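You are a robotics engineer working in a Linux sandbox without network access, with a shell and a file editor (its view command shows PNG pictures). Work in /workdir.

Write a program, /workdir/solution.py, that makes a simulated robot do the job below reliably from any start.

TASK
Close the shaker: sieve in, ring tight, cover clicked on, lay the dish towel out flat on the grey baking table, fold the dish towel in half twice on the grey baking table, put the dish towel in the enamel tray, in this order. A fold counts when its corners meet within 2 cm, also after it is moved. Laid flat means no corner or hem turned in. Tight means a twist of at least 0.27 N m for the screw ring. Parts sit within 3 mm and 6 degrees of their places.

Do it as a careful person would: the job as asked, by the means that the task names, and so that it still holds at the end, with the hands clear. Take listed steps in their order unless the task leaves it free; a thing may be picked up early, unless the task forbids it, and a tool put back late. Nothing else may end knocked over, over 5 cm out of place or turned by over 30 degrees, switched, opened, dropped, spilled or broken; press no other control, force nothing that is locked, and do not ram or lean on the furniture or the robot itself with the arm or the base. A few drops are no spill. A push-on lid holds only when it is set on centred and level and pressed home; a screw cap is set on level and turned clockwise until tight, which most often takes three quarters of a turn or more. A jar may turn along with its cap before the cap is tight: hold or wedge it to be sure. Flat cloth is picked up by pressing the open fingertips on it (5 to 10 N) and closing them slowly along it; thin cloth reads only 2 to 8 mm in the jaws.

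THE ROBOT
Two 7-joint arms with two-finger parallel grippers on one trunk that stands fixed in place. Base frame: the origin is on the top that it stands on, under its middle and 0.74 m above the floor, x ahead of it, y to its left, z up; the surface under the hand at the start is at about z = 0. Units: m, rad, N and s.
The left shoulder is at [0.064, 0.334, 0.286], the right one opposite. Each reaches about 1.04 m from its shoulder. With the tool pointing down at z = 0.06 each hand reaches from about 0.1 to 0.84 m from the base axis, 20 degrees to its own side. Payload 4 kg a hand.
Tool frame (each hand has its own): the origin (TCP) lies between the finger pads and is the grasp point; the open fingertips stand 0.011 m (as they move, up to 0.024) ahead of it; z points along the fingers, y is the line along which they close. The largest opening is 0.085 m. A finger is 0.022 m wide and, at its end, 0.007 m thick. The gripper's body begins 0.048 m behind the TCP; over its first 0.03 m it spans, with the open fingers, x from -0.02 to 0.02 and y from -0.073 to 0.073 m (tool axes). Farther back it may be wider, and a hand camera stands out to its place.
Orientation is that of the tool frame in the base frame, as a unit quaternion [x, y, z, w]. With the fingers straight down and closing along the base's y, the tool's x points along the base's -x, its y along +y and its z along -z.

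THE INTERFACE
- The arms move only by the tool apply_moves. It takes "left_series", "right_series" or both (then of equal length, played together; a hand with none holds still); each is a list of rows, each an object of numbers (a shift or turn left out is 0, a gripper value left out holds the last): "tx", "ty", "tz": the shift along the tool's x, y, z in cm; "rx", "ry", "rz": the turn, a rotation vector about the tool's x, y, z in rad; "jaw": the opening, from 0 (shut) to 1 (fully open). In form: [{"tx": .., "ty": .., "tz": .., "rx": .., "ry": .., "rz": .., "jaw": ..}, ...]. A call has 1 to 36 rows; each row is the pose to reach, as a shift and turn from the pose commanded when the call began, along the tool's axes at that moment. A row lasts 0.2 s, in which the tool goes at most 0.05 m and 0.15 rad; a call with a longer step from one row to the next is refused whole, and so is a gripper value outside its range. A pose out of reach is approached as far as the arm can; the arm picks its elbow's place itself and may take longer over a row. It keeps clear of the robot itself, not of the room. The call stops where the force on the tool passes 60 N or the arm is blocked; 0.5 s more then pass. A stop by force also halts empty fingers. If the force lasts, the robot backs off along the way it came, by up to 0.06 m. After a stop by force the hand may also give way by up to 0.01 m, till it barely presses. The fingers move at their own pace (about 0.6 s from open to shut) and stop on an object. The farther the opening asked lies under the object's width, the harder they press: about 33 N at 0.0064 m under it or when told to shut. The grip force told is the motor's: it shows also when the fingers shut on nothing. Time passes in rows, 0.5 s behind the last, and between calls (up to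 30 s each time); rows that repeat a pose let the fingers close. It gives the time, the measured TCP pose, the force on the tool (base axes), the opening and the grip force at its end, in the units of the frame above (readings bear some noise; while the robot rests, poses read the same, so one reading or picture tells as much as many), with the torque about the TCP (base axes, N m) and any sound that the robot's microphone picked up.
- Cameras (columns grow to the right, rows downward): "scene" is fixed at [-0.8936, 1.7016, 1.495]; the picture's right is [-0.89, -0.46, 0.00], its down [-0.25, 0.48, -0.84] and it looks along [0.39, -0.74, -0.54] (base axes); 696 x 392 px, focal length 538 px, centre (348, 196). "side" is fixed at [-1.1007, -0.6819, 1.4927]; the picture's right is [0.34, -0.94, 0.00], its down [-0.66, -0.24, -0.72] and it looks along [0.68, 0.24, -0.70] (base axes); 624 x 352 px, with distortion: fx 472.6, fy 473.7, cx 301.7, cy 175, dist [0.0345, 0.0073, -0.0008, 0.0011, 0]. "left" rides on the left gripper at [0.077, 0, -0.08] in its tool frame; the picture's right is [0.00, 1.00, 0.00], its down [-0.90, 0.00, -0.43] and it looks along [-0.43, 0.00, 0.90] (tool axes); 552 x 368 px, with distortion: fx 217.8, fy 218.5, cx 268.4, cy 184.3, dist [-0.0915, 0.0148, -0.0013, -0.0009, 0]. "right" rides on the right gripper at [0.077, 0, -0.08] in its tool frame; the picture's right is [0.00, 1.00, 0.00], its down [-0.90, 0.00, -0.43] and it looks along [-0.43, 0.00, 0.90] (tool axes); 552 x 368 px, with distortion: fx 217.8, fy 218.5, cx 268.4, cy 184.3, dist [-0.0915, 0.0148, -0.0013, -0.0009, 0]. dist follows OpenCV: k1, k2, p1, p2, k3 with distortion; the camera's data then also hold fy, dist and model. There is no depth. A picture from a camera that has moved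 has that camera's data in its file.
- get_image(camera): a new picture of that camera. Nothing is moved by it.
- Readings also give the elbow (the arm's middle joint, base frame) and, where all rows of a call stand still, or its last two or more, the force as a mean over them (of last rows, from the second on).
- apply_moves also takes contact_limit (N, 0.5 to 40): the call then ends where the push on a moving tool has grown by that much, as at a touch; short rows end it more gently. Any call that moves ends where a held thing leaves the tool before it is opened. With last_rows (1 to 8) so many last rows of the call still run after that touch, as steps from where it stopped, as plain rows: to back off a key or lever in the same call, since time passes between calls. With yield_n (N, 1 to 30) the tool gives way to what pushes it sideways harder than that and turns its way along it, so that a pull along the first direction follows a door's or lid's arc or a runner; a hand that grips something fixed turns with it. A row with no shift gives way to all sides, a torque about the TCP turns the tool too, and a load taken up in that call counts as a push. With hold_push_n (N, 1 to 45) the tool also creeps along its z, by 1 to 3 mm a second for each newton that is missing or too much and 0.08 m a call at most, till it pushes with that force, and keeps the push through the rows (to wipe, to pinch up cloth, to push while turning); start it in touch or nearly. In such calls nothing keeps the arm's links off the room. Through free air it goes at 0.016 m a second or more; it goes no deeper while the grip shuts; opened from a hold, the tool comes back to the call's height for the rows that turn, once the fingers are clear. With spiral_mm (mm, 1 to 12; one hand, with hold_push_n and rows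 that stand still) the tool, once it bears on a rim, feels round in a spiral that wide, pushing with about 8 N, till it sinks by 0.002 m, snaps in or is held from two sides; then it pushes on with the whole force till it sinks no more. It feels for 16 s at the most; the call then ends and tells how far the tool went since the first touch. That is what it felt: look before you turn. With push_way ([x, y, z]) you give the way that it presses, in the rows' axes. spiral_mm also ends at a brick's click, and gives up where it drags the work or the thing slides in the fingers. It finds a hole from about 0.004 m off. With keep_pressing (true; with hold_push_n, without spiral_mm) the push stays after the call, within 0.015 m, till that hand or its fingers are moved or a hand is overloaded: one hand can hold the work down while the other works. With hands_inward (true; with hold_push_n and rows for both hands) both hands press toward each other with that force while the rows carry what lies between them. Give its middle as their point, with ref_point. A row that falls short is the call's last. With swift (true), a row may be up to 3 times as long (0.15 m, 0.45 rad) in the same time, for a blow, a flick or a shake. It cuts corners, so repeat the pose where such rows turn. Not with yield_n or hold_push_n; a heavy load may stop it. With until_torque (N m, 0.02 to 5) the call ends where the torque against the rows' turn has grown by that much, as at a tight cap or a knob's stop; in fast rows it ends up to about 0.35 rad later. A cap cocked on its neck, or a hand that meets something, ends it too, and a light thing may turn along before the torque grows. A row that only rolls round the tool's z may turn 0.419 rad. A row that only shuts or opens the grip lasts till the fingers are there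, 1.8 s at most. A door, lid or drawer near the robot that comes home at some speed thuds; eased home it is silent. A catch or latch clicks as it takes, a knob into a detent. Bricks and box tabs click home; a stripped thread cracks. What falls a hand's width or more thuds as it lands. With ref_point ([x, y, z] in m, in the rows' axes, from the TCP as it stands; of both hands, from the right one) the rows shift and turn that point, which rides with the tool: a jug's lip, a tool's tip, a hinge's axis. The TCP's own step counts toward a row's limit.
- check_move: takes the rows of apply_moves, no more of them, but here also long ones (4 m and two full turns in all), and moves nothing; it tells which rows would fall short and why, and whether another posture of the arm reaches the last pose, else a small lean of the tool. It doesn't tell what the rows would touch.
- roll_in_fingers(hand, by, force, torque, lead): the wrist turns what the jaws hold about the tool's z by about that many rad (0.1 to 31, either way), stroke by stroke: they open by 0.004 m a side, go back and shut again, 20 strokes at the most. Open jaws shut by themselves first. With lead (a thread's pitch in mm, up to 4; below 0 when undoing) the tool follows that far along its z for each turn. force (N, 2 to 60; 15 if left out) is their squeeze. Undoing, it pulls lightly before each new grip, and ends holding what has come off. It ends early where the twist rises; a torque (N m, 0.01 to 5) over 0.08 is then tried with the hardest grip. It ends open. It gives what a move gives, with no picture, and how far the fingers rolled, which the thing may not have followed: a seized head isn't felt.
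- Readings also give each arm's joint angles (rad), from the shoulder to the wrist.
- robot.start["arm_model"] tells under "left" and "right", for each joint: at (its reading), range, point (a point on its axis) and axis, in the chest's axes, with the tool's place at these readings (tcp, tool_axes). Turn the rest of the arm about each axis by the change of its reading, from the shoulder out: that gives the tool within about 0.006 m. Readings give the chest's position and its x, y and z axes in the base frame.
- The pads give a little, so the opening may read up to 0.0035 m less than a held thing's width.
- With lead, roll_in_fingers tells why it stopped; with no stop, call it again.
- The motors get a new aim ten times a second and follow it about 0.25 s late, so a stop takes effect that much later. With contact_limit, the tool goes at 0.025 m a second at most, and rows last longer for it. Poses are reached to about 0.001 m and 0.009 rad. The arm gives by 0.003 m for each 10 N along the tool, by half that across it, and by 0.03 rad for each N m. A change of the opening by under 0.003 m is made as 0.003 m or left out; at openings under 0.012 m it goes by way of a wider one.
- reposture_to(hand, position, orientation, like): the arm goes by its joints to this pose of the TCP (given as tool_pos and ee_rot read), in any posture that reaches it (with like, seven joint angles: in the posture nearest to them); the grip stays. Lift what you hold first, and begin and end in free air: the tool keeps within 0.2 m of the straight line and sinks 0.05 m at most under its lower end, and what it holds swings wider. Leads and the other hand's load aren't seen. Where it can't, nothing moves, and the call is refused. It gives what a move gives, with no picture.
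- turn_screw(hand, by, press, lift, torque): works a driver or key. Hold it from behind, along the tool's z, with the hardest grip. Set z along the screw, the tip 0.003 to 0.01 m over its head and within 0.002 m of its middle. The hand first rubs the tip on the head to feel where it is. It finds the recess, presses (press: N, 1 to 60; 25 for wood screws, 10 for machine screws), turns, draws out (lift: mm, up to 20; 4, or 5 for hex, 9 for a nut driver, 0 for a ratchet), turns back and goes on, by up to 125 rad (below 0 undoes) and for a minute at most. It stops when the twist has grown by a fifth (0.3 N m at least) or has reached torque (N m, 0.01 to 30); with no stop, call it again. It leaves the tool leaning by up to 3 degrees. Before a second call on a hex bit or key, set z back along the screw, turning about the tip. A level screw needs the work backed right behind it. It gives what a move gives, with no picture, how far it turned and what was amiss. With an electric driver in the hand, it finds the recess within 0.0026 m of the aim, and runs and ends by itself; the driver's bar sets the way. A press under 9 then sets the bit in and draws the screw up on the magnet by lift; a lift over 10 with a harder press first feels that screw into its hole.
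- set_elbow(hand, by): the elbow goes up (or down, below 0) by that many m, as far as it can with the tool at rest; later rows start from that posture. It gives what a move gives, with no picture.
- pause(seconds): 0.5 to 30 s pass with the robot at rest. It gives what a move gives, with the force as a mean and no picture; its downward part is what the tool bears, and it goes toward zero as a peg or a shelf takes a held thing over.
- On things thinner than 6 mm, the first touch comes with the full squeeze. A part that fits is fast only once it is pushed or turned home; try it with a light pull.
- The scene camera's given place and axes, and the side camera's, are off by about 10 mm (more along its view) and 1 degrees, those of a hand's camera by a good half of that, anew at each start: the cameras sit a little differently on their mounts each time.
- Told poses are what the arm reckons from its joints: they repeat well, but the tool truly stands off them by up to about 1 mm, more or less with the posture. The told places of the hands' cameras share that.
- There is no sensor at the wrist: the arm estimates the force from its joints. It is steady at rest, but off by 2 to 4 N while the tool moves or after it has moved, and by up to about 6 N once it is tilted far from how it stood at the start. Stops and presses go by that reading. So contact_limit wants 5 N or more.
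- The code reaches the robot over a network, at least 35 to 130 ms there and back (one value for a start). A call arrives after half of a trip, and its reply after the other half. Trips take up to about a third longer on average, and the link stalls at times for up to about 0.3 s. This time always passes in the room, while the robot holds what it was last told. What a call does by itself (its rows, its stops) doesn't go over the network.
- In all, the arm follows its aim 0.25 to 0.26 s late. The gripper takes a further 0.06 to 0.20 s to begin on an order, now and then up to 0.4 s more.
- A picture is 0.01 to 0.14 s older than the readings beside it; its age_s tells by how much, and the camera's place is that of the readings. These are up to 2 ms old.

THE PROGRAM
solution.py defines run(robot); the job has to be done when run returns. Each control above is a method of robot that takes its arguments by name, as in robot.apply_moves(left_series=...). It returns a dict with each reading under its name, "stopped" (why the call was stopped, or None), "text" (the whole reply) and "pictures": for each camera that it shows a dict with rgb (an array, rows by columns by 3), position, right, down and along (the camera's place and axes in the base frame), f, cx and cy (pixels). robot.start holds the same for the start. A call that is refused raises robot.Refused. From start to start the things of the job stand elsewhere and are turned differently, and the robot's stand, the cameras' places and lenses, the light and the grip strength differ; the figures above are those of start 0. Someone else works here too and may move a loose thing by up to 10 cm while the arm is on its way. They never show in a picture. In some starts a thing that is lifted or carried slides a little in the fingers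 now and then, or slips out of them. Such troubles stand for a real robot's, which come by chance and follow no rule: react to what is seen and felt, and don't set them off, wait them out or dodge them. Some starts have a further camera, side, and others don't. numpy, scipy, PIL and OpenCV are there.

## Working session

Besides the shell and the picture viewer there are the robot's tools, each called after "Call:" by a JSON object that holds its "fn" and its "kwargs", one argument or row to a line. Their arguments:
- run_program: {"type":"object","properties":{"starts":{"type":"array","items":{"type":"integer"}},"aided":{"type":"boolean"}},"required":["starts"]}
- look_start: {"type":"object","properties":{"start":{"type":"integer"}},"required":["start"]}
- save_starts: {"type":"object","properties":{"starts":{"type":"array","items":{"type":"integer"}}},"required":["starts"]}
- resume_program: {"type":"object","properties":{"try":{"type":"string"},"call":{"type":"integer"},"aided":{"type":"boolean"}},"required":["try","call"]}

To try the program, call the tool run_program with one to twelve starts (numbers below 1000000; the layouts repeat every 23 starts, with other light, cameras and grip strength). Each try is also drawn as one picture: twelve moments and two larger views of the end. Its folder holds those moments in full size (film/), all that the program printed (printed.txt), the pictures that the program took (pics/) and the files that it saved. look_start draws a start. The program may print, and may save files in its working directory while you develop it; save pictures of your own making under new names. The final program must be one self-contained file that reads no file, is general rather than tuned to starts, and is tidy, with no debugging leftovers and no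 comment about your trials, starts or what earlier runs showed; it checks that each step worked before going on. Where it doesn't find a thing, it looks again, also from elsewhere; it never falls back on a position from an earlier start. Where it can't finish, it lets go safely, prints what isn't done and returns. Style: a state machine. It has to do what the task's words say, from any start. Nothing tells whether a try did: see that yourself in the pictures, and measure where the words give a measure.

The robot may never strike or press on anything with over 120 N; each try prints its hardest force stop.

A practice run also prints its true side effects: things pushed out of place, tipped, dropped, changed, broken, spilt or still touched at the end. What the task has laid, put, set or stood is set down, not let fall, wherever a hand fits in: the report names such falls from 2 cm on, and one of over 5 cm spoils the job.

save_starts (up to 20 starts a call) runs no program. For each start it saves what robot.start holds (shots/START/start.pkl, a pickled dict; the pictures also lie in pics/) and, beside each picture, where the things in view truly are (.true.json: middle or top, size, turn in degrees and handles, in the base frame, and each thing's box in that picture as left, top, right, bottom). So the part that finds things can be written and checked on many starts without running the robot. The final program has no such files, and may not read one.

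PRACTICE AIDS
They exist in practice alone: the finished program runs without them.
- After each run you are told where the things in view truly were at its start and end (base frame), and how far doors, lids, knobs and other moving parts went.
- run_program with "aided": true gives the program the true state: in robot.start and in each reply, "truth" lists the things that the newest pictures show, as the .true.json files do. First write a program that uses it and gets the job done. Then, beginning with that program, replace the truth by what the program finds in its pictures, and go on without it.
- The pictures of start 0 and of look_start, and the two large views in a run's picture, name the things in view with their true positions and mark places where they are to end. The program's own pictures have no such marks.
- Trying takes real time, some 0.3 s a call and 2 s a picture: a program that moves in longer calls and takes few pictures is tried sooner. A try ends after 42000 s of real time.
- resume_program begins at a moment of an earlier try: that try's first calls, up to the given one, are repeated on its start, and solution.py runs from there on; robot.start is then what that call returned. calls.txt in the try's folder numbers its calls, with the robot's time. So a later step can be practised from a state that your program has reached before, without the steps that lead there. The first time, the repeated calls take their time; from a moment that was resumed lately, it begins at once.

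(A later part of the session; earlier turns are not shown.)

```bash
cd /workdir; cat src/f_towel.py
```

```text
# ---------------------------------------------------------------- handling the towel

THINNEST = 0.0013               # jaws that read less have only nipped the hem
FOUR_LAYERS = 0.0026            # the least that they read with the towel doubled twice
BLUNTEST = 0.0095               # a corner that lacks more of a right angle is turned in


def touching(point, axes, width, clearance, out):
    """Where the TCP stands when the pads are just over a point near an edge of the cloth; `out` leads off the cloth.

    A pitched hand touches with one corner of each pad, which has to be on the cloth as well as the pad's middle.
    """
    raised = axes[:, 0] * np.clip(0.11 * axes[2, 0], -0.011, 0.011)
    share = np.clip(0.5 - 0.7 * unit(raised) @ out, 0, 1)
    return point + Z * clearance - axes[:, 2] * tip_ahead(width) + raised * (share, share, 1)


def holding(point, axes, width=None):
    """The pose in which the shut fingertips are at a point."""
    return to(point - axes[:, 2] * tip_ahead(0), axes, width)


def leaning(way, angle):
    """The turn that leans a hand's wrist toward a level direction."""
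    return turned(np.cross(Z, way) * angle)


def trailing(depth, run):
    """Steps (along, up) that lay hanging cloth down such that its hem is drawn along from the first touch."""
    lying = np.array([length for length in (1e-4, 0.012, 0.03, 0.06, 0.1, 0.15, 0.2) if length < 0.7 * depth])
    pull, hanging = 0.4 * lying, depth - lying
    drawn = (run - depth) * 0.8 * np.minimum(0.3 + lying / 0.02, 1)
    return [*zip(drawn + lying + pull * np.arcsinh(hanging / pull), np.hypot(hanging, pull) - pull), (run, 0.013)]


def outward(corners):
    """The ways in which the corners of a polygon point."""
    sides = unit(np.roll(corners, -1, axis=0) - corners)
    return unit(np.roll(sides, 1, axis=0) - sides)


def off_wall(position):
    """The nearest place in which a hand can turn freely."""
    return np.minimum(position, (0.6, 1, 1))


def yaw_of(axes):
    return heading(axes[:, 1]) - PI / 2


def wrist_roll(hand, position, yaw):
    """About how far the last joint of a hand that points down is from the middle of its range."""
    return wrapped(yaw - PI - heading(position - SHOULDER[hand]))


def pinch_axes(hand, point, way, turn=0.0):
    """A hand's axes for a pinch that closes along `way` as nearly as reach allows and can then make that turn."""
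    offset, pitch = np.mgrid[-1.5:1.51:0.05, -0.6:0.61:0.025].reshape(2, -1)
    easy = heading(point - SHOULDER[hand]) + PI + 0.4 * SIDE[hand] - turn / 2
    yaw = easy + wrapped(heading(way) + PI / 2 + offset - easy, PI)
    wrist = norm((point - SHOULDER[hand])[:2] + 0.31 * (np.sin(pitch) * [np.cos(yaw), np.sin(yaw)]).T)
    centres, radii = hand_spheres(-Z * tip_ahead(0), np.eye(3), 0.04)
    wallward = -np.c_[np.cos(yaw) * np.cos(pitch), np.sin(yaw), np.cos(yaw) * np.sin(pitch)]
    body = point[0] + (wallward @ centres.T + radii - 0.07 * centres[:, 2])[:, -10:].max(axis=1)
    trouble = np.abs(wrist - np.clip(wrist, 0.275, 0.7)) + np.maximum(body + 0.016 - WALL_X, 0)
    best = np.argmin(offset ** 2 + pitch ** 2 + 100 * trouble)
    return down(yaw[best], pitch[best])


def corner_keys(spots):
    """Given a point and the way out at a corner for each hand: key poses by the fingertips' inset and height."""
    axes = {h: pinch_axes(h, *spots[h]) for h in spots}

    def key(inset, height, lean=0.0, width=None):
        tilted = {h: leaning(out, lean) @ axes[h] for h, (_, out) in spots.items()}
        return {h: to(touching(point - out * inset, tilted[h], 0, height, out), tilted[h], width)
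                for h, (point, out) in spots.items()}

    return key


class Towel:
    """What all work on the towel shares: looking at it, pinching it up and letting it go."""

    MIDDLE = vec(0.48, 0, 0)    # of the free part of the table in front of both arms
    SURVEY = {h: to((0.49, 0.18 * SIDE[h], 0.28), inward(h, 0), OPEN) for h in HANDS}
    ASIDE = {h: to((0.47, 0.45 * SIDE[h], 0.25), inward(h, 0.6), OPEN) for h in HANDS}

    def __init__(self, arms, eyes, board, red_things):
        self.arms, self.eyes, self.board = arms, eyes, board
        self.red_things = red_things    # outlines of what must not be taken for the towel

    def take_posture(self):
        self.arms.go({h: to(at_height(self.arms.place(h), 0.28), width=OPEN) for h in HANDS})
        for hand in sorted(HANDS, key=lambda h: SIDE[h] * self.arms.place(h)[1]):   # the one more in the way goes first
            self.arms.reposture(hand, *self.SURVEY[hand][:2])

    def approach(self, key):
        """Move empty hands through free air; each wrist turns away from the wall, and the way that it can go."""
        arms, keys = self.arms, [{}, {}, {}]
        for hand, (goal, axes, width) in key.items():
            start, now = arms.place(hand), arms.axes(hand)
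            turn = (wrist_roll(hand, goal, yaw_of(axes)) - wrist_roll(hand, start, yaw_of(now))
                    + heading(goal - SHOULDER[hand]) - heading(start - SHOULDER[hand]))
            if start[0] > 0.6:
                keys[0][hand] = to(off_wall(start))
            if abs(turn) > 2.8:
                keys[1][hand] = to(off_wall(at_height((start + goal) / 2, max(start[2], goal[2]))),
                                   down(yaw_of(now) + turn / 2), width)
            keys[2][hand] = to(off_wall(goal), axes, width)
        for part in keys + [key] * any(goal[0] > 0.6 for goal, _, _ in key.values()):
            if part:
                arms.leave(part)

    def outline(self, *hands, centre=MIDDLE, reach=(0.25, 0.38), height=0.002):
        outline = Outline(Plan([self.eyes.look(h) for h in hands], centre, reach, self.red_things, height))
        draw(self.arms, outline)  # DEV
        return outline

    def survey(self, height=0.002):
        """Look down on the working area with both cameras; a flipped wrist or a drifted elbow is set right."""
        with contextlib.suppress(Failed):
            self.approach(self.SURVEY)
        for hand, (position, axes, _) in self.SURVEY.items():
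            joints = self.arms.reading[hand + '_joint angles']
            if joints[5] < 0 or abs(joints[2]) > 1.1 or norm(self.arms.place(hand) - position) > 0.01:
                self.arms.reposture(hand, position, axes)
        return self.outline(*HANDS, height=height)

    def find(self):
        """Points of the towel, wherever it lies."""
        stations = [('right', (0.36, -0.22, 0.24), down(1.1 * PI)), *[(h, *self.SURVEY[h][:2]) for h in HANDS],
                    ('right', (0.42, -0.6, 0.28), down(0.8 * PI, 0.1)), ('left', (0.38, 0.3, 0.28), down(PI))]
        for hand, position, axes in stations:
            points = red_patch(self.eyes.look_from(hand, vec(*position), axes), self.red_things)
            if points is not None:
                return points
        raise Failed('the towel was not found')

    def clear(self, tip):
        """Whether the fingers have room round a tip."""
        return self.board.beyond(tip.place)[0] > 0.04 and tip.place[0] < WALL_X - 0.03

    def tip(self, hand):
        """Where a shut hand's fingertips are."""
        return self.arms.place(hand) + self.arms.axes(hand)[:, 2] * tip_ahead(0)

    def holds(self, hand):
        return 0.0006 < self.arms.width(hand) < 0.02

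    def check_hold(self, *hands):
        for hand in hands:
            if not self.holds(hand):
                raise Failed(f'the {hand} hand does not hold the towel')

    def pinch(self, spots, width, push=7, clearance=0.004, step=0.0, until=0.0):
        """Pinch the cloth up from the table; spots gives a point, the hand's axes and the way out for each hand.

        Where the outer finger stands beside the cloth, the hand tilts so that it is lower by `step`.
        """
        arms, widths = self.arms, [width] * 3 + list(np.arange(width - 0.01, max(until + 0.004, 0.012), -0.01)) + [until]

        def tilted(hand, opening):
            _, axes, out = spots[hand]
            return leaning(out, math.asin(step / (max(opening, 0.016) + 0.004))) @ axes

        def pose(hand, opening):
            shift = (tilted(hand, width) - tilted(hand, opening))[:, 2] * 0.02
            return goals[hand] + shift, tilted(hand, opening), opening

        goals = {h: touching(spots[h][0], tilted(h, width), width, clearance, spots[h][2]) for h in spots}
        self.approach({h: to(goals[h] + Z * 0.06, tilted(h, width), width) for h in spots})
        arms.leave({h: to(goals[h]) for h in spots})
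        rows = {h + '_series': arms.series(h, [pose(h, w) for w in widths]) for h in spots}
        arms.call('apply_moves', **rows, hold_push_n=push)
        snap(self.eyes, 'shut', list(spots))  # DEV

    def release(self, *hands, width=0.04):
        """Open these hands where they are and lift them off the cloth."""
        self.arms.leave({**{h: to(width=width) for h in hands}, 'rows': 2})
        self.arms.leave({h: to(self.arms.place(h) + Z * 0.06) for h in hands})

    def check_layers(self, thinnest, thickest):
        """Let go again unless the jaws' openings show the right number of layers; thinnest is given for each hand."""
        for hand, least in thinnest.items():
            width = self.arms.width(hand)
            if not least < width < thickest:
                self.release(*thinnest, width=0.05)
                raise Failed(f'the {hand} fingers did not get the right layers ({1000 * width:.1f} mm)')

    def let_go(self):
        """Lay down in the working area what the hands still hold, and open them."""
        arms, held = self.arms, [h for h in HANDS if self.holds(h)]
        arms.leave({h: to(at_height(arms.place(h), max(arms.place(h)[2], 0.09)), None, 0 if h in held else 0.04) for h in HANDS})
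        if len(held) == 1:
            self.approach({OTHER[held[0]]: self.ASIDE[OTHER[held[0]]]})
            arms.travel(held[0], vec(0.47, 0.28 * SIDE[held[0]], 0.12), inward(held[0], 0))
        if held:
            shift = X * (0.47 - np.mean([arms.place(h)[0] for h in held]))
            arms.leave({h: to(at_height(arms.place(h) + shift, 0.09)) for h in held})
            arms.leave({h: to(at_height(arms.place(h), 0.04)) for h in held})
            self.release(*held)


class Spreading(Towel):
    """Untangles the towel and lays it out flat, with its long sides across in front of the robot."""

    NEAR, FAR = 0.28, 0.7       # between which the towel is laid

    def pinch_tips(self, tips, turns, inset=0.012, width=0.046):
        """Pinch up tips of the towel, such that the hands can make these turns afterwards."""
        points = {h: tip.place - tip.out * inset for h, tip in tips.items()}
        self.pinch({h: (points[h], pinch_axes(h, points[h], tip.out, turns[h]), tip.out) for h, tip in tips.items()},
                   width, step=0.0012)
        self.arms.leave({h: to(self.arms.place(h) + Z * 0.025) for h in tips})

    def take(self, hand, tip):
        """Grip the towel at a tip, or farther in if the hand stays empty."""
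        for inset, width in ((0.011, 0.042), (0.022, 0.07)):
            self.pinch_tips({hand: tip}, {hand: 0}, inset, width)
            if THINNEST < self.arms.width(hand) < 0.012:
                return
            self.release(hand)
        raise Failed('the towel could not be pinched up')

    def take_first(self):
        """Grip the towel by the tip that sticks out farthest; tells with which hand."""
        points = self.find()
        centre = np.median(points, axis=0)
        hand = 'left' if centre[1] > 0.05 else 'right'
        end = points[np.argmax(norm(points - centre) - 2 * np.maximum(0.2 - points[:, 0], 0))]
        axes = pinch_axes(hand, end, np.cross(Z, end - SHOULDER[hand]))
        self.approach({hand: holding(at_height(end, 0.13), axes, OPEN), OTHER[hand]: self.ASIDE[OTHER[hand]]})
        outline = self.outline(hand, centre=end, reach=(0.2, 0.2))
        tips = [tip for tip in outline.tips() if norm(tip.place - end) < 0.07 and self.clear(tip)]
        if not tips:
            raise Failed('the towel shows no tip')
        tip = max(tips, key=lambda tip: norm(tip.place - centre) - 0.1 * tip.angle)
        say('first', hand, end, tip.place, tip.out, tip.angle)  # DEV
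        self.take(hand, tip)
        return hand

    def drag(self, hand):
        """Let the towel hang from one hand and draw it out across the table; gives its outline."""
        arms, other = self.arms, OTHER[hand]

        def pose(y, z, pitch):
            return {hand: to((0.47, SIDE[hand] * y, z), inward(hand, pitch), 0)}

        self.approach({other: self.ASIDE[other]})
        arms.go({hand: to(off_wall(at_height(arms.place(hand), 0.15)), width=0)})
        self.approach(pose(0.1, 0.27, 0.2))
        arms.go(pose(0.05, 0.48, 1.1), pose(-0.2, 0.61, 1.42), pose(-0.28, 0.61, 1.42), soft=3)
        snap(self.eyes, 'hang', [other])  # DEV
        arms.go(pose(-0.17, 0.55, 1.35), pose(0.1, 0.29, 1.0), {**pose(0.34, 0.06, 0.6), other: self.SURVEY[other]},
                pose(0.4, 0.04, 0.6), soft=3)
        self.check_hold(hand)
        return self.outline(other)

    def untangle(self, tips=()):
        """Hand over hand until two opposite corners are held, then lay the towel out by them."""
        arms, tip = self.arms, min(tips, key=lambda tip: tip.angle, default=None)
        if tip is None:
            hand = self.take_first()
        else:
            hand = 'left' if tip.place[1] > 0 else 'right'
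            self.approach({OTHER[hand]: self.ASIDE[OTHER[hand]]})
            self.take(hand, tip)
        for least in (0.55, 0.44, 0.44, 0):
            tips, other = self.drag(hand).tips(), OTHER[hand]
            if not tips:
                raise Failed("the towel's tail is not in view")
            tail = max(tips, key=lambda tip: norm(tip.place - arms.place(hand)))
            length = norm((tail.place - arms.place(hand))[:2])
            say('tail', tail.place, tail.angle, 'length', length)  # DEV
            self.take(other, tail)
            if length > least:
                return self.lay_out({h: inward(h, 0) for h in HANDS}, 1, 0.28, 0.28)
            self.release(hand)
            hand = other

    def spread(self, ends, centre):
        """Lift the towel by the ends of a long hem and lay it out with the other side up."""
        tips = dict(zip(HANDS, sorted(ends, key=lambda end: -end.place[1])))
        way = np.sign(np.cross(centre - tips['right'].place, tips['left'].place - tips['right'].place)[2])
        turns = {h: wrapped(heading(vec(-way, -SIDE[h])) - heading(tips[h].out)) for h in HANDS}
        say('spread', way, turns)  # DEV
        self.pinch_tips(tips, turns)
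        self.check_layers(dict.fromkeys(HANDS, THINNEST), 0.005)
        yaws = {h: yaw_of(self.arms.axes(h)) + turns[h] for h in HANDS}
        self.lay_out({h: down(yaws[h] + wrapped(-way * SIDE[h] * PI / 4 - yaws[h], PI)) for h in HANDS}, way, 0.26, 0.32)

    def lay_out(self, upright, way, widest, depth):
        """Let the towel hang between the hands, `depth` long, and lay it down along x, this way."""
< truncated lines 297-330 >
...y(0.05 - pull, 0.003)[h] for pull in pulls]) for h in HANDS})
        arms.leave({h: to(arms.place(h) + Z * 0.05) for h in HANDS})

    def size_up(self, spots):
        """Look at corners from over the towel and from straight above: a tip that stands up shifts between the views."""
        key, sights = corner_keys(spots), {h: [] for h in spots}
        for move, inset in ((self.approach, 0.125), (self.arms.leave, 0.008)):
            move(key(inset, 0.04, width=0.06))
            for hand, (corner, out) in spots.items():
                view = self.eyes.look(hand)
                reach, blunt = nose(*cloth_near(view, corner, out, self.red_things))
                sights[hand].append((reach, blunt, (corner + out * reach - view.place) @ out / view.place[2]))
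        found = {}
        for hand, (corner, out) in spots.items():
            (reach, own_reach), (_, blunt), slants = np.transpose(sights[hand])
            height = (reach - own_reach) / (slants[0] - slants[1])
            found[hand] = Corner(corner + out * own_reach, height, blunt, max(blunt, -own_reach - 0.004))
            say('CORNER', hand, mm(corner[:2]), 'reach', mm([reach, own_reach]), 'lack', round(blunt * 1000, 1), 'height', mm(height), 'true', nearest_corner(self.arms, corner, out))  # DEV
        return found

    def bend_back(self, corners, outs):
        """Grip standing tips clear of the table and bend them the other way by peeling them back.

        A tip that is gripped double would be creased anew, and is let go instead.
        """
        arms, slight = self.arms, {h: corner.blunt < BLUNTEST for h, corner in corners.items()}
        spots = {h: (c.tip - outs[h] * np.clip(c.height, 0.004, 0.005 if slight[h] else 0.02), outs[h]) for h, c in corners.items()}
        key = corner_keys(spots)
        arms.leave(key(0, 0.003, width=0.055))
        arms.leave({**key(0, 0.003, width=0), 'rows': 3})
        held = [h for h in spots if self.holds(h) and arms.width(h) < (0.00155 if slight[h] else 0.00175)]
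        say('BEND', {h: arms.width(h) for h in spots})  # DEV
        if held:
            key = corner_keys({h: spots[h] for h in held})
            with contextlib.suppress(Parted):
                arms.go(key(0.005, 0.02), key(0.04, 0.04, 0.15), key(0.075, 0.02, 0.3), key(0.08, 0.005, 0.3), {'rows': 2},
                        key(0.05, 0.035), key(0.004, 0.014), step=0.02)
        self.release(*spots, width=0.035)

    def wipe(self, hand, spot, missing):
        """Wipe a corner outward, which opens it if it lies turned over on top, and press it down."""
        key, start = corner_keys({hand: spot}), 0.045 + 2 * min(missing, 0.06)
        say('WIPE', hand)  # DEV
        self.approach(key(start, 0.05, width=0))
        for step in (key(start, 0.0045), {**key(0.008, 0.004), 'rows': 6}, {**key(0.008, -0.001), 'rows': 2}, key(0.008, 0.05)):
            self.arms.leave(step)

    def smooth(self, spots, missing, tallest, most):
        """Work on two corners, one for each hand, while they stand too tall or lack more than `most`, and get better."""
        seen, flaw, wiped = {}, dict.fromkeys(spots, 1.0), set()
        to_wipe = {h: missing[h] for h in spots if missing[h] > 0.025}
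        while spots:
            for hand, lack in to_wipe.items():
                self.wipe(hand, spots[hand], lack)
                wiped.add(hand)
            seen.update(self.size_up(spots))
            flawed = {h: seen[h] for h in spots if seen[h].lack > most or seen[h].height > tallest[h]}
            before, flaw = flaw, {h: c.lack + c.height for h, c in flawed.items()}
            to_bend = {h: c for h, c in flawed.items()
                       if c.lack < 0.03 and (c.blunt > most or c.height > 0.005) and flaw[h] < before[h] - 0.003}
            to_wipe = {h: c.lack for h, c in flawed.items()
                       if h not in {*to_bend, *wiped} and c.lack > most and (c.blunt < most or c.height > 0.004)}
            if to_bend:
                self.bend_back(to_bend, {h: spots[h][1] for h in to_bend})
            spots = {h: spots[h] for h in {**to_bend, **to_wipe}}
        return seen


class Folding(Towel):
    """Folds the towel by lifting it along a middle line and laying it down again, and draws it into the tray."""

    OVER_TRAY = [to(position, down(yaw * PI), OPEN)
                 for position, yaw in (((0.2, -0.63, 0.31), 0.8), ((0.36, -0.6, 0.33), 1), ((0.2, -0.74, 0.3), 0.6))]
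    pale = None                 # whether the hems that end up on top show a pale stripe

    def grip_line(self, ends, insets, axes, width, clearance, thinnest, until=0.0):
        """Pinch the towel up across a line, near both its ends; the jaws are pressed down `until` that opening.

        The right hand's jaws have to read more than `thinnest`.
        """
        arms, outs = self.arms, {h: unit(ends[h] - ends[OTHER[h]]) for h in HANDS}
        spots = {h: (ends[h] - outs[h] * inset, axes[h], outs[h]) for h, inset in zip(HANDS, insets)}
        say('LINE', mm(ends['left']), mm(ends['right']))  # DEV
        self.pinch(spots, width, 10, clearance, until=until)
        clear_of_cloth = {h: to(arms.place(h) + Z * 0.0065) for h in HANDS}
        with contextlib.suppress(Parted):
            arms.go(clear_of_cloth)     # this mostly takes the push off
        arms.leave(clear_of_cloth, {'rows': 1}, {**{h: to(width=0) for h in HANDS}, 'rows': 4})
        snap(self.eyes, 'closed')  # DEV
        again = {h: spots[h] for h in HANDS if arms.width(h) < THINNEST}
        if again:
            say('AGAIN', list(again))  # DEV
            self.release(*again)
            self.pinch(again, 0.04, 10, clearance)
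        self.check_layers({'left': THINNEST, 'right': thinnest}, 0.009)

    def centred(self, ends, axes, width):
        """The ends of the upper layer's middle line, from close by.

        At the crease it lies halfway between the edges. At the hems, where the lower layer may stick out, a stripe shows it.
        """
        along = unit(ends['left'] - ends['right'])
        across = np.cross(Z, along)
        self.approach({h: to(ends[h] - along * SIDE[h] * 0.017 + Z * 0.09, axes, width) for h in HANDS})
        (middle, stripe), (other_middle, other_stripe) = (
            Plan([self.eyes.look(h)], ends[h], (0.22, 0.1), self.red_things, 0.004).section(ends[h], across, -along * SIDE[h]) for h in HANDS)
        say('CENTRED', mm(list(ends.values())), np.round(vec(middle, stripe, other_middle, other_stripe) * 1000, 1))  # DEV
        return {'left': ends['left'] + across * middle, 'right': ends['right'] + across * (other_stripe + middle - stripe)}

    def fold(self, axes, depth, drag, end, turn, way, leans, lowest):
        """Lift the gripped line, turn it, and lay the towel down along `way`, dragging it, till the line is at `end`."""
        arms, run = self.arms, depth + drag
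        held = {h: self.tip(h) for h in HANDS}
        middle, start = sum(held.values()) / 2, end - way * run

        def both(place, z, share, turn=turn):
            spin = turned(Z * turn)
            return {h: holding(at_height(place + spin @ (held[h] - middle), z), leaning(way, lean * share) @ spin @ axes[h], 0)
                    for h, lean in zip(HANDS, leans)}

        shares = np.linspace(0, 1, 2 + int(abs(turn) / 0.4))
        arms.go(both(middle, depth * 0.8, 0, 0),
                *[both(middle + (start - middle) * u, depth + 0.028, 0.2 * u, turn * u) for u in shares], soft=3)
        self.check_hold(*HANDS)
        snap(self.eyes, 'apex', ['right'])  # DEV
        steps = trailing(depth, run - 0.015) + [(run, lowest)]
        arms.go(*[both(start + way * along, up, np.interp(along / (run - 0.015), (0.3, 1), (0.2, 1))) for along, up in steps], soft=3)
        self.check_hold(*HANDS)
        snap(self.eyes, 'landed', ['right'])  # DEV

    def slip_off(self, way, *hands):
        """Open hands that have laid a crease down along `way`, and draw them back from it."""
        self.arms.leave({**{h: holding(at_height(self.tip(h), 0.018), self.arms.axes(h), 0.025) for h in hands}, 'rows': 2})
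        self.arms.leave({h: holding(self.tip(h) + way * 0.035 + Z * 0.057, leaning(way, -0.3) @ self.arms.axes(h)) for h in hands})

    def draw_taut(self, way, inset=0.115, pull=0.03, push=6):
        """The left fingers press on the hems while the right hand, which holds the crease, takes the slack out of all layers."""
        arms, axes = self.arms, down(heading(way) - PI / 2)
        spot = self.tip('right') - way * inset + axes[:, 0] * 0.005
        self.slip_off(way, 'left')
        self.approach({'left': holding(at_height(spot, 0.05), axes, 0)})
        arms.leave({'left': holding(at_height(spot, 0.007), axes)})
        arms.call('apply_moves', left_series=[{}] * 4, hold_push_n=push, keep_pressing=True)
        snap(self.eyes, 'pressed', ['left'])  # DEV
        with contextlib.suppress(Parted):
            arms.move('right', to(arms.place('right') + way * pull), step=0.005)
        snap(self.eyes, 'taut', ['left'])  # DEV
        self.slip_off(way, 'right')
        arms.leave({'left': to(arms.place('left') + Z * 0.05)})

    def first_fold(self, outline, corners):
        """The short hems come together; the crease ends up on the left.

        The halves hang askew, one way or the other by which side is up; jaws that close aslant make up for it.
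        """
        landing = Y * 0.0025    # the lower half loses twice as much as it is laid down
        ends = {'left': outline.middle(*corners[:2]) - landing, 'right': outline.middle(*corners[2:]) - landing}
        back, far = unit(ends['right'] - ends['left']), ends['left'][0]
        off_the_wall = {'left': np.interp(far, (0.675, 0.7), (0.425, 0.6)), 'right': np.interp(far, (0.675, 0.7), (0.275, 0.55))}
        self.pale = outline.pale_hems(corners)
        aslant = turned(Z * (0.2 if self.pale[0] == self.pale[1] else -0.2))
        say('PALE', self.pale)  # DEV
        axes = {h: leaning(back, off_the_wall[h]) @ down(heading(back)) for h in HANDS}
        self.grip_line(ends, (0.017, 0.017), {h: aslant @ axes[h] for h in HANDS}, 0.046, 0.003, THINNEST)
        self.fold(axes, LONG / 2 - 0.012, 0.1, vec(0.46, 0.13, 0), -heading(-back), Y, (0.6, 0.6), 0.013)
        self.slip_off(Y, *HANDS)

    def second_fold(self, outline, corners, firmly):
        """The long hems come together; the new crease ends up on the right.

        The layers nest best if the jaws shut the last bit in the air; pressed down to the end, they grip more surely.
        """
        ends = dict(zip(HANDS, sorted((outline.middle(*corners[:2]), outline.middle(*corners[2:])), key=lambda end: -end[1])))
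        yaw, way = heading(ends['left'] - ends['right']), unit(vec(0.1, -1, 0))
        ends = self.centred(ends, down(yaw), 0.052)
        axes = dict.fromkeys(HANDS, down(yaw))
        self.grip_line(ends, (0.017, 0.025), axes, 0.052, 0.006, FOUR_LAYERS, until=0 if firmly else 0.013)
        self.fold(axes, SHORT / 2 - 0.015, 0.13, vec(0.44, -0.09, 0), wrapped(heading(way) - PI / 2 - yaw), way, (0.7, 0.9), 0.009)
        self.draw_taut(way)

    def corner_gap(self, hand, corners, index):
        """How far apart the towel's own corners lie at this corner of the twice folded towel, as seen from close above."""
        corner, sides = corners[index], corners[[index - 1, (index + 1) % 4]] - corners[index]
        ways, away = unit(sides[np.argsort(norm(sides))]), (corner - SHOULDER[hand]) * [1, 1, 0]
        axes = leaning(unit(away), np.clip((0.3 - norm(away)) / 0.3, 0, 0.4)) @ down(heading(away) + PI + SIDE[hand] * PI / 2)
        self.approach({hand: to(corner + Z * 0.144 - axes @ (0.077, 0, -0.08), axes, OPEN)})
        view = self.eyes.look(hand)
        tips = np.array([top_corner(view, corner + (ways.sum(axis=0) + Z) * 0.008, ways, self.pale),
                         *outer_corners(view, corner + Z * 0.004, outward(corners)[index], self.red_things)])[:, :2]
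        say('STAGGER', hand, mm(norm(tips[:, None] - tips).max()), mm(tips), mm(corner), np.round(ways, 3).tolist())  # DEV
        return norm(tips[:, None] - tips).max()

    def find_tray(self):
        views = []
        for station in self.OVER_TRAY:
            self.approach({**self.SURVEY, 'right': station})
            views.append(self.eyes.look('right'))
            try:
                return Tray(views)
            except Failed:
                pass
        raise Failed('the tray was not found')

    @staticmethod
    def tow_path(tip, back, tray):
        """The way for the towing fingers, from a curve for the point 0.2 m behind them that the towel turns about."""
        trail = tray.axes @ turned(Z * np.interp(heading(tray.axes[:, 0]), (-0.2, 0), (0.76, 0.65)))[:, 0]
        first, last = tip + back * 0.225, tray.centre - tray.axes @ (0.089, 0.056, 0) + trail * 0.2
        knots = np.array([first, (0.44, -0.33, 0), last + trail * 0.16, last])
        curve = CubicHermiteSpline((0, 1), knots[::3], 3 * np.diff(knots, axis=0)[::2])
        shares = np.linspace(0.12, 1, 10)
        return curve(shares) + 0.2 * unit(curve(shares, 1)), unit(curve(shares, 1))

    def put_away(self, corners, tray):
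        """Grip all layers at the corner where the creases meet, and tow the towel over the table into the tray."""
        arms, index = self.arms, np.argmin(corners @ (1, 1, 0))
        tip, out = corners[index], outward(corners)[index]
        axes = pinch_axes('right', tip, out, 0.3)
        self.pinch({'right': (tip - out * 0.0255, axes, out)}, 0.065, 8, 0.008, step=0.0048)
        self.check_layers({'right': FOUR_LAYERS + 0.0005}, 0.018)
        keys = [holding(at_height(tip - out * 0.01, 0.021), axes, 0)]
        points, ways = self.tow_path(tip, unit(corners[index - 2] - tip), tray)
        for point, way in zip(points, ways):
            aside = (point - SHOULDER['right']) * [1, 1, 0]
            lean = leaning(unit(aside), np.clip((0.29 - norm(aside)) / 0.3, 0, 0.5))
            height = min(np.interp(tray.beyond(point), (0.03, 0.16), (0.09, 0.022)), 0.04 + 0.7 * norm(point - points[-1]))
            keys.append(holding(at_height(point, height), lean @ turned(Z * (heading(way) - heading(out))) @ axes))
        arms.move('right', *keys, to(keys[-1][0] - Z * 0.024), soft=3)
        self.check_hold('right')
        snap(self.eyes, 'towed', ['right'])  # DEV
        self.release('right', width=0.03)

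    def see_in_tray(self, tray):
        """The towel's outline in the tray, and whether all of it lies inside the rim."""
        self.approach({'right': self.OVER_TRAY[0]})
        view = self.eyes.look('right')
        over_rim, lying = (Outline(Plan([view], tray.centre, (0.26, 0.26), height=height)) for height in (Tray.RIM, 0.012))
        draw(self.arms, lying)  # DEV
        say('INSIDE', Tray([view]).beyond(over_rim.points).max())  # DEV
        return lying, Tray([view]).beyond(over_rim.points).max() < 0.012
```

```bash
cd /workdir; sed -n 292,335p src/f_towel.py; cat src/e_sight.py
```

```text
        yaws = {h: yaw_of(self.arms.axes(h)) + turns[h] for h in HANDS}
        self.lay_out({h: down(yaws[h] + wrapped(-way * SIDE[h] * PI / 4 - yaws[h], PI)) for h in HANDS}, way, 0.26, 0.32)

    def lay_out(self, upright, way, widest, depth):
        """Let the towel hang between the hands, `depth` long, and lay it down along x, this way."""
        arms, start = self.arms, self.NEAR if way > 0 else self.FAR
        half = min(widest, norm((arms.place('left') - arms.place('right'))[:2]) / 2 - 0.01)

        def both(run, z, aside=0.0, width=0):
            x = start + way * run
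            lean = leaning(-X, np.interp(x, (0.3, 0.6, 0.7), (-0.15, 0.2 + 0.4 * z, 0.35 + 1.1 * z)))
            return {h: holding(vec(x, SIDE[h] * (half + aside), z), lean @ leaning(Y * SIDE[h], 0.5) @ upright[h], width)
                    for h in HANDS}

        arms.go({h: to(off_wall(at_height(arms.place(h), 0.1))) for h in HANDS}, both(0.2, 0.28), both(0.08, 0.37), both(0, 0.37), soft=3)
        self.check_hold(*HANDS)
        arms.go(both(0, 0.37, widest - half), step=0.003, contact_limit=6)
        half = (self.tip('left') - self.tip('right'))[1] / 2 - 0.003
        snap(self.eyes, 'taut', ['left'])  # DEV
        run = depth + 0.04
        arms.go(both(0, depth + 0.015), *[both(*step) for step in trailing(depth, run)], soft=3)
        self.check_hold(*HANDS)
        snap(self.eyes, 'laid')  # DEV
        arms.go({**both(run, 0.016, 0, 0.03), 'rows': 2})
        arms.leave(both(run, 0.07, 0.02, None))

    def in_place(self, corners):
        """Whether the towel lies such that both hands can work on it."""
        return (unit(corners[1] - corners[0])[1] > 0.97 and abs(corners[:, 1].mean()) < 0.06
                and self.NEAR < corners[:, 0].min() and corners[:, 0].max() < self.FAR - 0.007)

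    def square_up(self, corners):
        """Take the skew out of the weave: press on the ends of the shorter diagonal and draw them apart."""
        arms, (left, right) = self.arms, corners[[1, 3] if skew(corners) > 0 else [2, 0]]
        key = corner_keys({'left': (left, unit(left - right)), 'right': (right, unit(right - left))})
        pulls = np.clip(np.arange(-3, 8) / 5, 0, 1) * (0.0032 + 0.36 * abs(skew(corners)))
        self.approach(key(0.05, 0.05, width=0))
        arms.leave(key(0.05, 0.003))
        arms.call('apply_moves', hold_push_n=14, **{h + '_series': arms.series(h, [key(0.05 - pull, 0.003)[h] for pull in pulls]) for h in HANDS})
        arms.leave({h: to(arms.place(h) + Z * 0.05) for h in HANDS})

    def size_up(self, spots):
        """Look at corners from over the towel and from straight above: a tip that stands up shifts between the views."""
        key, sights = corner_keys(spots), {h: [] for h in spots}


# ---------------------------------------------------------------- seeing the towel and the tray

LONG, SHORT = 0.49, 0.337       # the towel's sides
CHECK = 0.035                   # from one of its stripes to the next
Tip = collections.namedtuple('Tip', 'place out angle')
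Corner = collections.namedtuple('Corner', 'tip height blunt lack')


def disc(radius):
    return cv2.getStructuringElement(cv2.MORPH_ELLIPSE, (2 * radius + 1,) * 2)


def skew(corners):
    """How far a four-sided shape leans: the shift of its second end, toward the robot, against the first."""
    sides = np.roll(corners, -1, axis=0) - corners
    return (sides[0] - sides[2]) @ unit(sides[1] - sides[3]) / 2


def dye(view):
    """How much of the towel's red each pixel shows; wood and enamel, which are yellow too, show none."""
    return view.redness - np.maximum(view.yellowness, 0) * 0.8


class Plan:
    """Views joined into a map of a level plane, with a pixel to the millimetre (rows along x, columns along y)."""

    def __init__(self, views, centre, reach, solids=(), height=0.002):
        self.origin = vec(centre[0] - reach[0], centre[1] - reach[1], height)
        cells = np.moveaxis(np.mgrid[:int(2000 * reach[0]), :int(2000 * reach[1])], 0, -1)
        points = self.world(cells)
        self.dye, self.level, self.yellow, best = (np.zeros(cells.shape[:2], np.float32) for _ in range(4))
        for view in views:
            coarse = view.project(self.world(np.moveaxis(np.mgrid[1.5:len(cells):4, 1.5:cells.shape[1]:4], 0, -1)))
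            pixels = cv2.resize(coarse.astype(np.float32), None, fx=4, fy=4)[:len(cells), :cells.shape[1]]
            pixels = np.pad(pixels, [(0, n - m) for n, m in zip(cells.shape, pixels.shape)], 'edge')
            sharpness = (sample(view.clear(solids, 4), pixels) > 0.99) * (view.place[2] - height) / norm(points - view.place) ** 3
            better = sharpness > best
            for target, image in ((self.dye, dye(view)), (self.level, view.level), (self.yellow, view.yellowness)):
                target[better] = sample(image, pixels)[better]
            best = np.maximum(best, sharpness)
        self.seen = best > 0

    def world(self, cells):
        return self.origin + np.concatenate([cells * 0.001, np.zeros(np.shape(cells)[:-1] + (1,))], axis=-1)

    def at(self, image, points):
        return sample(image.astype(np.float32), (points - self.origin)[..., 1::-1] * 1000)

    def grain(self, points, way):
        """How well the checks round these points run along and across a direction, from -1 to 1."""
        smooth = cv2.GaussianBlur(self.dye, (0, 0), 1.5)
        slope = (cv2.Sobel(smooth, -1, 0, 1) + 1j * cv2.Sobel(smooth, -1, 1, 0)) * np.exp(-1j * heading(way))
        power = np.abs(slope) ** 2 * cv2.erode(self.seen.astype(np.uint8), disc(5))
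        fit, misfit = (self.at(cv2.blur(power * wave(4 * np.angle(slope)), (36, 36)), points) for wave in (np.cos, np.sin))
        return fit / (np.hypot(fit, misfit) + 1e-3)

    def section(self, place, across, inside):
        """Across a strip of the towel that begins at a place: the offsets of its middle and of the nearest pale stripe."""
        offsets, depths = np.arange(-0.2, 0.2, 0.0005), np.arange(0.008, 0.05, 0.001)
        points = place + offsets[:, None, None] * across + depths[:, None] * inside
        seen = self.at(self.seen, points)
        profile = (self.at(self.dye, points) * seen).sum(axis=1) / np.maximum(seen.sum(axis=1), 1)
        dyed, bell = offsets[profile > 0.12], np.cos(np.clip(offsets / CHECK, -1, 1) * PI / 2) ** 2
        if not len(dyed) or abs(np.ptp(dyed) - SHORT) > 0.03:
            raise Failed("the towel's width is not in view")
        say('WIDTH', mm(dyed[[0, -1]]))  # DEV
        return (dyed[0] + dyed[-1]) / 2, np.angle(-(profile * bell) @ np.exp(2j * PI * offsets / CHECK)) * CHECK / (2 * PI)

    def towel(self):
        """The cells that the towel covers: its checks, with the pale stripes between them closed."""
        dyed = self.dye > np.maximum(0.1, 0.45 * cv2.dilate(self.dye, disc(3)))
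        dyed = cv2.morphologyEx(dyed.astype(np.uint8), cv2.MORPH_OPEN, np.ones((3, 3)))
        dyed &= cv2.dilate((self.dye > 0.45).astype(np.uint8), disc(16))
        patches = blobs(cv2.morphologyEx(dyed, cv2.MORPH_CLOSE, disc(9)), 6000)
        if not patches:
            raise Failed('the towel is not in view')
        return patches[0]


class Outline:
    """The edge of the towel on a plan, as points in order round it."""

    def __init__(self, plan):
        self.plan, self.mask = plan, plan.towel()
        cells = max(cv2.findContours(self.mask.astype(np.uint8), cv2.RETR_EXTERNAL, cv2.CHAIN_APPROX_NONE)[0], key=len)
        self.area, cells = cv2.contourArea(cells) * 1e-6, cells[:, 0, ::-1]
        self.points = plan.world(cells) * [1, 1, 0]
        self.true = cv2.erode(plan.seen.astype(np.uint8), disc(4), borderValue=0)[tuple(cells.T)] > 0
        self.centre = plan.world(np.argwhere(self.mask).mean(axis=0)) * [1, 1, 0]

    def line(self, start, end):
        """The straight piece of edge near a stretch: a point on it, and its direction."""
        along = unit(end - start)
        offsets = self.points[self.true] - start
        near = (0 < offsets @ along) & (offsets @ along < norm(end - start)) & (np.abs(offsets @ np.cross(Z, along)) < 0.02)
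        if near.sum() < 25:
            raise Failed("the towel's edge is not in view")
        dx, dy, x, y = cv2.fitLine((offsets[near, :2] * 1000).astype(np.float32), cv2.DIST_L1, 0, 0.01, 0.01).ravel()
        return start + vec(x, y, 0) / 1000, vec(dx, dy, 0) * np.sign(vec(dx, dy, 0) @ along)

    def corner(self, tip, first, second, stretch):
        """Where the edges that leave a tip in about these directions meet, as judged from a stretch of them."""
        for _ in range(2):
            (p, first), (q, second) = (self.line(tip + way * stretch[0], tip + way * stretch[1]) for way in (first, second))
            if abs(first @ second) > 0.9:
                raise Failed('the towel has no corner there')
            tip = p + first * np.linalg.solve(np.c_[first[:2], -second[:2]], (q - p)[:2])[0]
        return tip

    def tips(self):
        """Where the outline comes to a point: the place, the way it points and its angle."""
        ring, found = gaussian_filter1d(self.points, 3, axis=0, mode='wrap'), []
        back, ahead = (unit(np.roll(ring, shift, axis=0) - ring) for shift in (26, -26))
        angles, out = np.arccos(np.clip((back * ahead).sum(axis=1), -1, 1)), -unit(back + ahead)
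        convex = self.plan.at(self.mask, ring - out * 0.01) > self.plan.at(self.mask, ring + out * 0.01)
        angles[~convex | ~minimum_filter1d(self.true, 21, mode='wrap')] = PI
        for i in np.flatnonzero((angles == minimum_filter1d(angles, 51, mode='wrap')) & (angles < 2.5)):
            found.append(Tip(self.points[i], out[i], angles[i]))
        return found

    def long_hem(self, usable=bool):
        """The two tips that are likeliest to be the ends of an uncovered long hem; None if there are none."""
        found = []
        for first, second in itertools.combinations(filter(usable, self.tips()), 2):
            way, length = second.place - first.place, norm(second.place - first.place)
            if LONG - 0.075 < length < LONG + 0.025:
                line, inside = first.place + np.linspace(0.08, 0.92, 16)[:, None] * way, unit(np.cross(Z, way))
                inside *= np.sign(inside @ (self.centre - first.place))
                straight = self.plan.grain(line + inside * 0.028, way).mean()
                bare = 1 - self.plan.at(self.mask, line - inside * 0.02).mean()
                blunt = sum(max(0, tip.angle - 1.75) for tip in (first, second))
                found.append((straight + 0.5 * bare - blunt - 6 * abs(length - LONG), first, second))
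                say('hem', first.place, second.place, 'len %.3f straight %.2f bare %.2f blunt %.2f -> %.2f' % (length, straight, bare, blunt, found[-1][0]))  # DEV
        score, *ends = max(found, key=lambda hem: hem[0], default=[0])
        return ends if score > 0.25 else None

    def corners(self, stretch):
        """The corners of a four-sided towel, anticlockwise, beginning with a long side that runs toward +y or +x."""
        centre, size, angle = cv2.minAreaRect((self.points[:, :2] * 1000).astype(np.float32))
        along = turned(Z * (math.radians(angle) + PI / 2 * (size[1] > size[0])))[:, 0]
        along *= np.sign(along @ (0.5, 1, 0))
        across = np.cross(Z, along)
        return np.array([self.corner((vec(*centre, 0) + along * a * max(size) / 2 + across * b * min(size) / 2) / 1000,
                                     -along * a, -across * b, stretch) for a, b in ((-1, -1), (1, -1), (1, 1), (-1, 1))])

    def bluntness(self, corners):
        return np.array([norm(self.points - corner).min() for corner in corners])

    def rectangle(self, long, short, slack, stretch=(0.022, 0.11)):
        """The corners, if the towel is a straight-sided rectangle of this size within the slack; else None."""
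        try:
            corners = self.corners(stretch)
        except Failed:
            return None
        sides = np.roll(corners, -1, axis=0) - corners
        points = self.points[self.true & (norm(self.points[:, None] - corners).min(axis=1) > 0.05)]
        bulge = np.abs(np.einsum('psk,sk->ps', points[:, None] - corners, unit(np.cross(Z, sides)))).min(axis=1).max()
        say('RECT', mm(corners[:, :2]), 'sides', mm(norm(sides)), 'bulge', mm(bulge), 'skew', mm(skew(corners)), 'blunt', mm(self.bluntness(corners)))  # DEV
        return corners if max(*np.abs(norm(sides) - (long, short) * 2), bulge, abs(skew(corners)) / 2) < slack else None

    def stripe_phase(self, start, end):
        """Where the stripes lie against the edge between two corners, as a complex number."""
        along, depths, phase = unit(end - start), np.arange(-0.02, 0.1, 0.0005), 0
        edge = start + np.arange(0.04, norm(end - start) - 0.04, 0.001)[:, None] * along
        dyed = self.plan.at(self.plan.dye, edge[:, None] + depths[:, None] * np.cross(Z, along))
        for first in range(0, len(edge) - 70, 35):
            profile = dyed[first:first + 70].mean(axis=0)
            depth = depths - depths[np.argmax(profile > 0.2 * profile[depths > 0.03].mean())]
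            phase += (profile * (np.abs(depth - 0.006 - CHECK) < CHECK)) @ np.exp(2j * PI * depth / CHECK)
        return phase

    def pale_hems(self, corners):
        """Whether the flat towel ends in a pale stripe along its first and along its last side; opposite hems differ."""
        phases = np.array([self.stripe_phase(*side) for side in zip(corners, np.roll(corners, -1, axis=0))])
        return (phases[[0, 3]] * phases[[2, 1]].conj()).imag > 0

    def middle(self, start, end):
        """The point of the edge halfway between two corners."""
        halfway = (start + end) / 2
        point, along = self.line(halfway - unit(end - start) * 0.07, halfway + unit(end - start) * 0.07)
        return point + along * ((halfway - point) @ along)


def cloth_near(view, corner, out, solids):
    """The cloth that a close view shows round a corner: how far each point lies ahead of it along `out`, and aside."""
    ahead, aside = np.mgrid[-0.06:0.03:0.0005, -0.06:0.06:0.0005]
    pixels = view.project(corner + Z * 0.001 + ahead[..., None] * out + aside[..., None] * np.cross(Z, out))
    seen = sample(view.clear(solids), pixels) > 0.99
    near = cv2.dilate((sample(dye(view), pixels) > 0.4).astype(np.uint8), disc(24)) > 0
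    warmth = sample(view.redness + view.yellowness, pixels)
    if (seen & ~near).any():
        warmth -= np.median(warmth[seen & ~near])
    cloth = (warmth > np.maximum(0.1, 0.4 * cv2.dilate(warmth, disc(3)))) & near & seen
    cloth = cv2.morphologyEx(cloth.astype(np.uint8), cv2.MORPH_OPEN, disc(2))
    for patch in blobs(cv2.morphologyEx(cloth, cv2.MORPH_CLOSE, disc(10))):
        return ahead[patch], aside[patch]
    raise Failed("the towel's corner is not in view")


def nose(ahead, aside):
    """How far the cloth reaches out at a corner, and how much it lacks there of filling a right angle."""
    reach = ahead.max()
    end = ahead > reach - 0.016
    return reach, ((ahead + aside)[end].max() + (ahead - aside)[end].max()) / 2 - reach


def outer_corners(view, corner, out, solids):
    """The corners of a stack that stick out farthest toward either side."""
    ahead, aside = cloth_near(view, corner, out, solids)
    picks = [np.argmax(ahead + slant * aside - (ahead < ahead.max() - 0.03)) for slant in (-0.42, 0.42)]
    return [corner + ahead[i] * out + aside[i] * np.cross(Z, out) for i in picks]


def top_corner(view, corner, ways, pale):
    """The corner of a stack's top layer, by its checks. The ways lead inward from its long hem and from its short one."""
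    depths, bands = np.arange(0.002, 0.002 + 2 * CHECK, 0.0005), np.arange(0.006, 0.054, 0.001)
    dyed = dye(view)
    for _ in range(3):
        shifts = []
        for way, other, stripe in zip(ways, ways[::-1], np.where(pale, 0.003, (0.024, 0.03))):
            checks = sample(dyed, view.project(corner + depths[:, None, None] * way + bands[:, None] * other))
            phases = -(np.hanning(len(depths)) * np.exp(2j * PI * (depths - stripe) / CHECK)) @ checks
            near, far = phases.reshape(2, -1).sum(axis=1)
            shifts.append((np.angle(near) + 0.75 * np.angle(near / far)) * CHECK / (2 * PI))
        corner = corner + shifts @ ways
    return corner


class Tray:
    """The enamel tray, found as a rectangle of its size that is creamier than the table."""

    HALF, RIM = vec(0.155, 0.125), 0.028

    def __init__(self, views):
        plan, cell = Plan(views, (0.2, -0.62), (0.264, 0.3), height=self.RIM), 3
        cream = np.clip((cv2.blur(plan.yellow, (5, 5)) - np.percentile(plan.yellow[plan.seen], 40)) / 0.025 - 1, -1, 1)
        votes = (cream * (plan.seen & ~cv2.dilate((plan.dye > 0.15).astype(np.uint8), disc(12)).astype(bool)))[::cell, ::cell]
        grid, fits = np.moveaxis(np.mgrid[-80:81, -80:81], 0, -1) * cell * 0.001, []
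        for yaw in np.radians(np.arange(-90, 90, 2)):
            beyond = (np.abs(grid @ turned(Z * yaw)[:2, :2]) - self.HALF).max(axis=-1)
            band = (np.clip(-beyond / 0.002, -1, 1) * (np.abs(beyond) < 0.03)).astype(np.float32)
            score = cv2.filter2D(votes, -1, band, borderType=cv2.BORDER_CONSTANT) / np.abs(band).sum()
            fits.append((score.max(), yaw, np.array(np.unravel_index(score.argmax(), score.shape))))
        score, yaw, place = max(fits, key=lambda fit: fit[0])
        self.centre, self.axes = plan.world(place * cell) * [1, 1, 0], turned(Z * yaw)
        say('TRAY', self.centre, round(math.degrees(yaw)), float(score))  # DEV
        if score < 0.45:
            raise Failed('the tray is not in view')

    def beyond(self, points):
        """How far points lie outside the rim (below 0: inside)."""
        return (np.abs((points - self.centre) @ self.axes)[..., :2] - self.HALF).max(axis=-1)


def red_patch(view, solids=()):
    """Where the towel lies as one view shows it, as points of the table; None if it does not show."""
    red = cv2.morphologyEx(((dye(view) > 0.45) * view.clear(solids)).astype(np.uint8), cv2.MORPH_OPEN, np.ones((2, 2)))
    for patch in blobs(cv2.morphologyEx(red, cv2.MORPH_CLOSE, disc(6)), 300)[:2]:
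        points = view.on_plane(pixels_of(patch), 0.02) * [1, 1, 0]
        x, y, _ = np.median(points, axis=0)
        if -0.07 < x < WALL_X and WALL_Y < y < 0.47:
            return points
    return None
```

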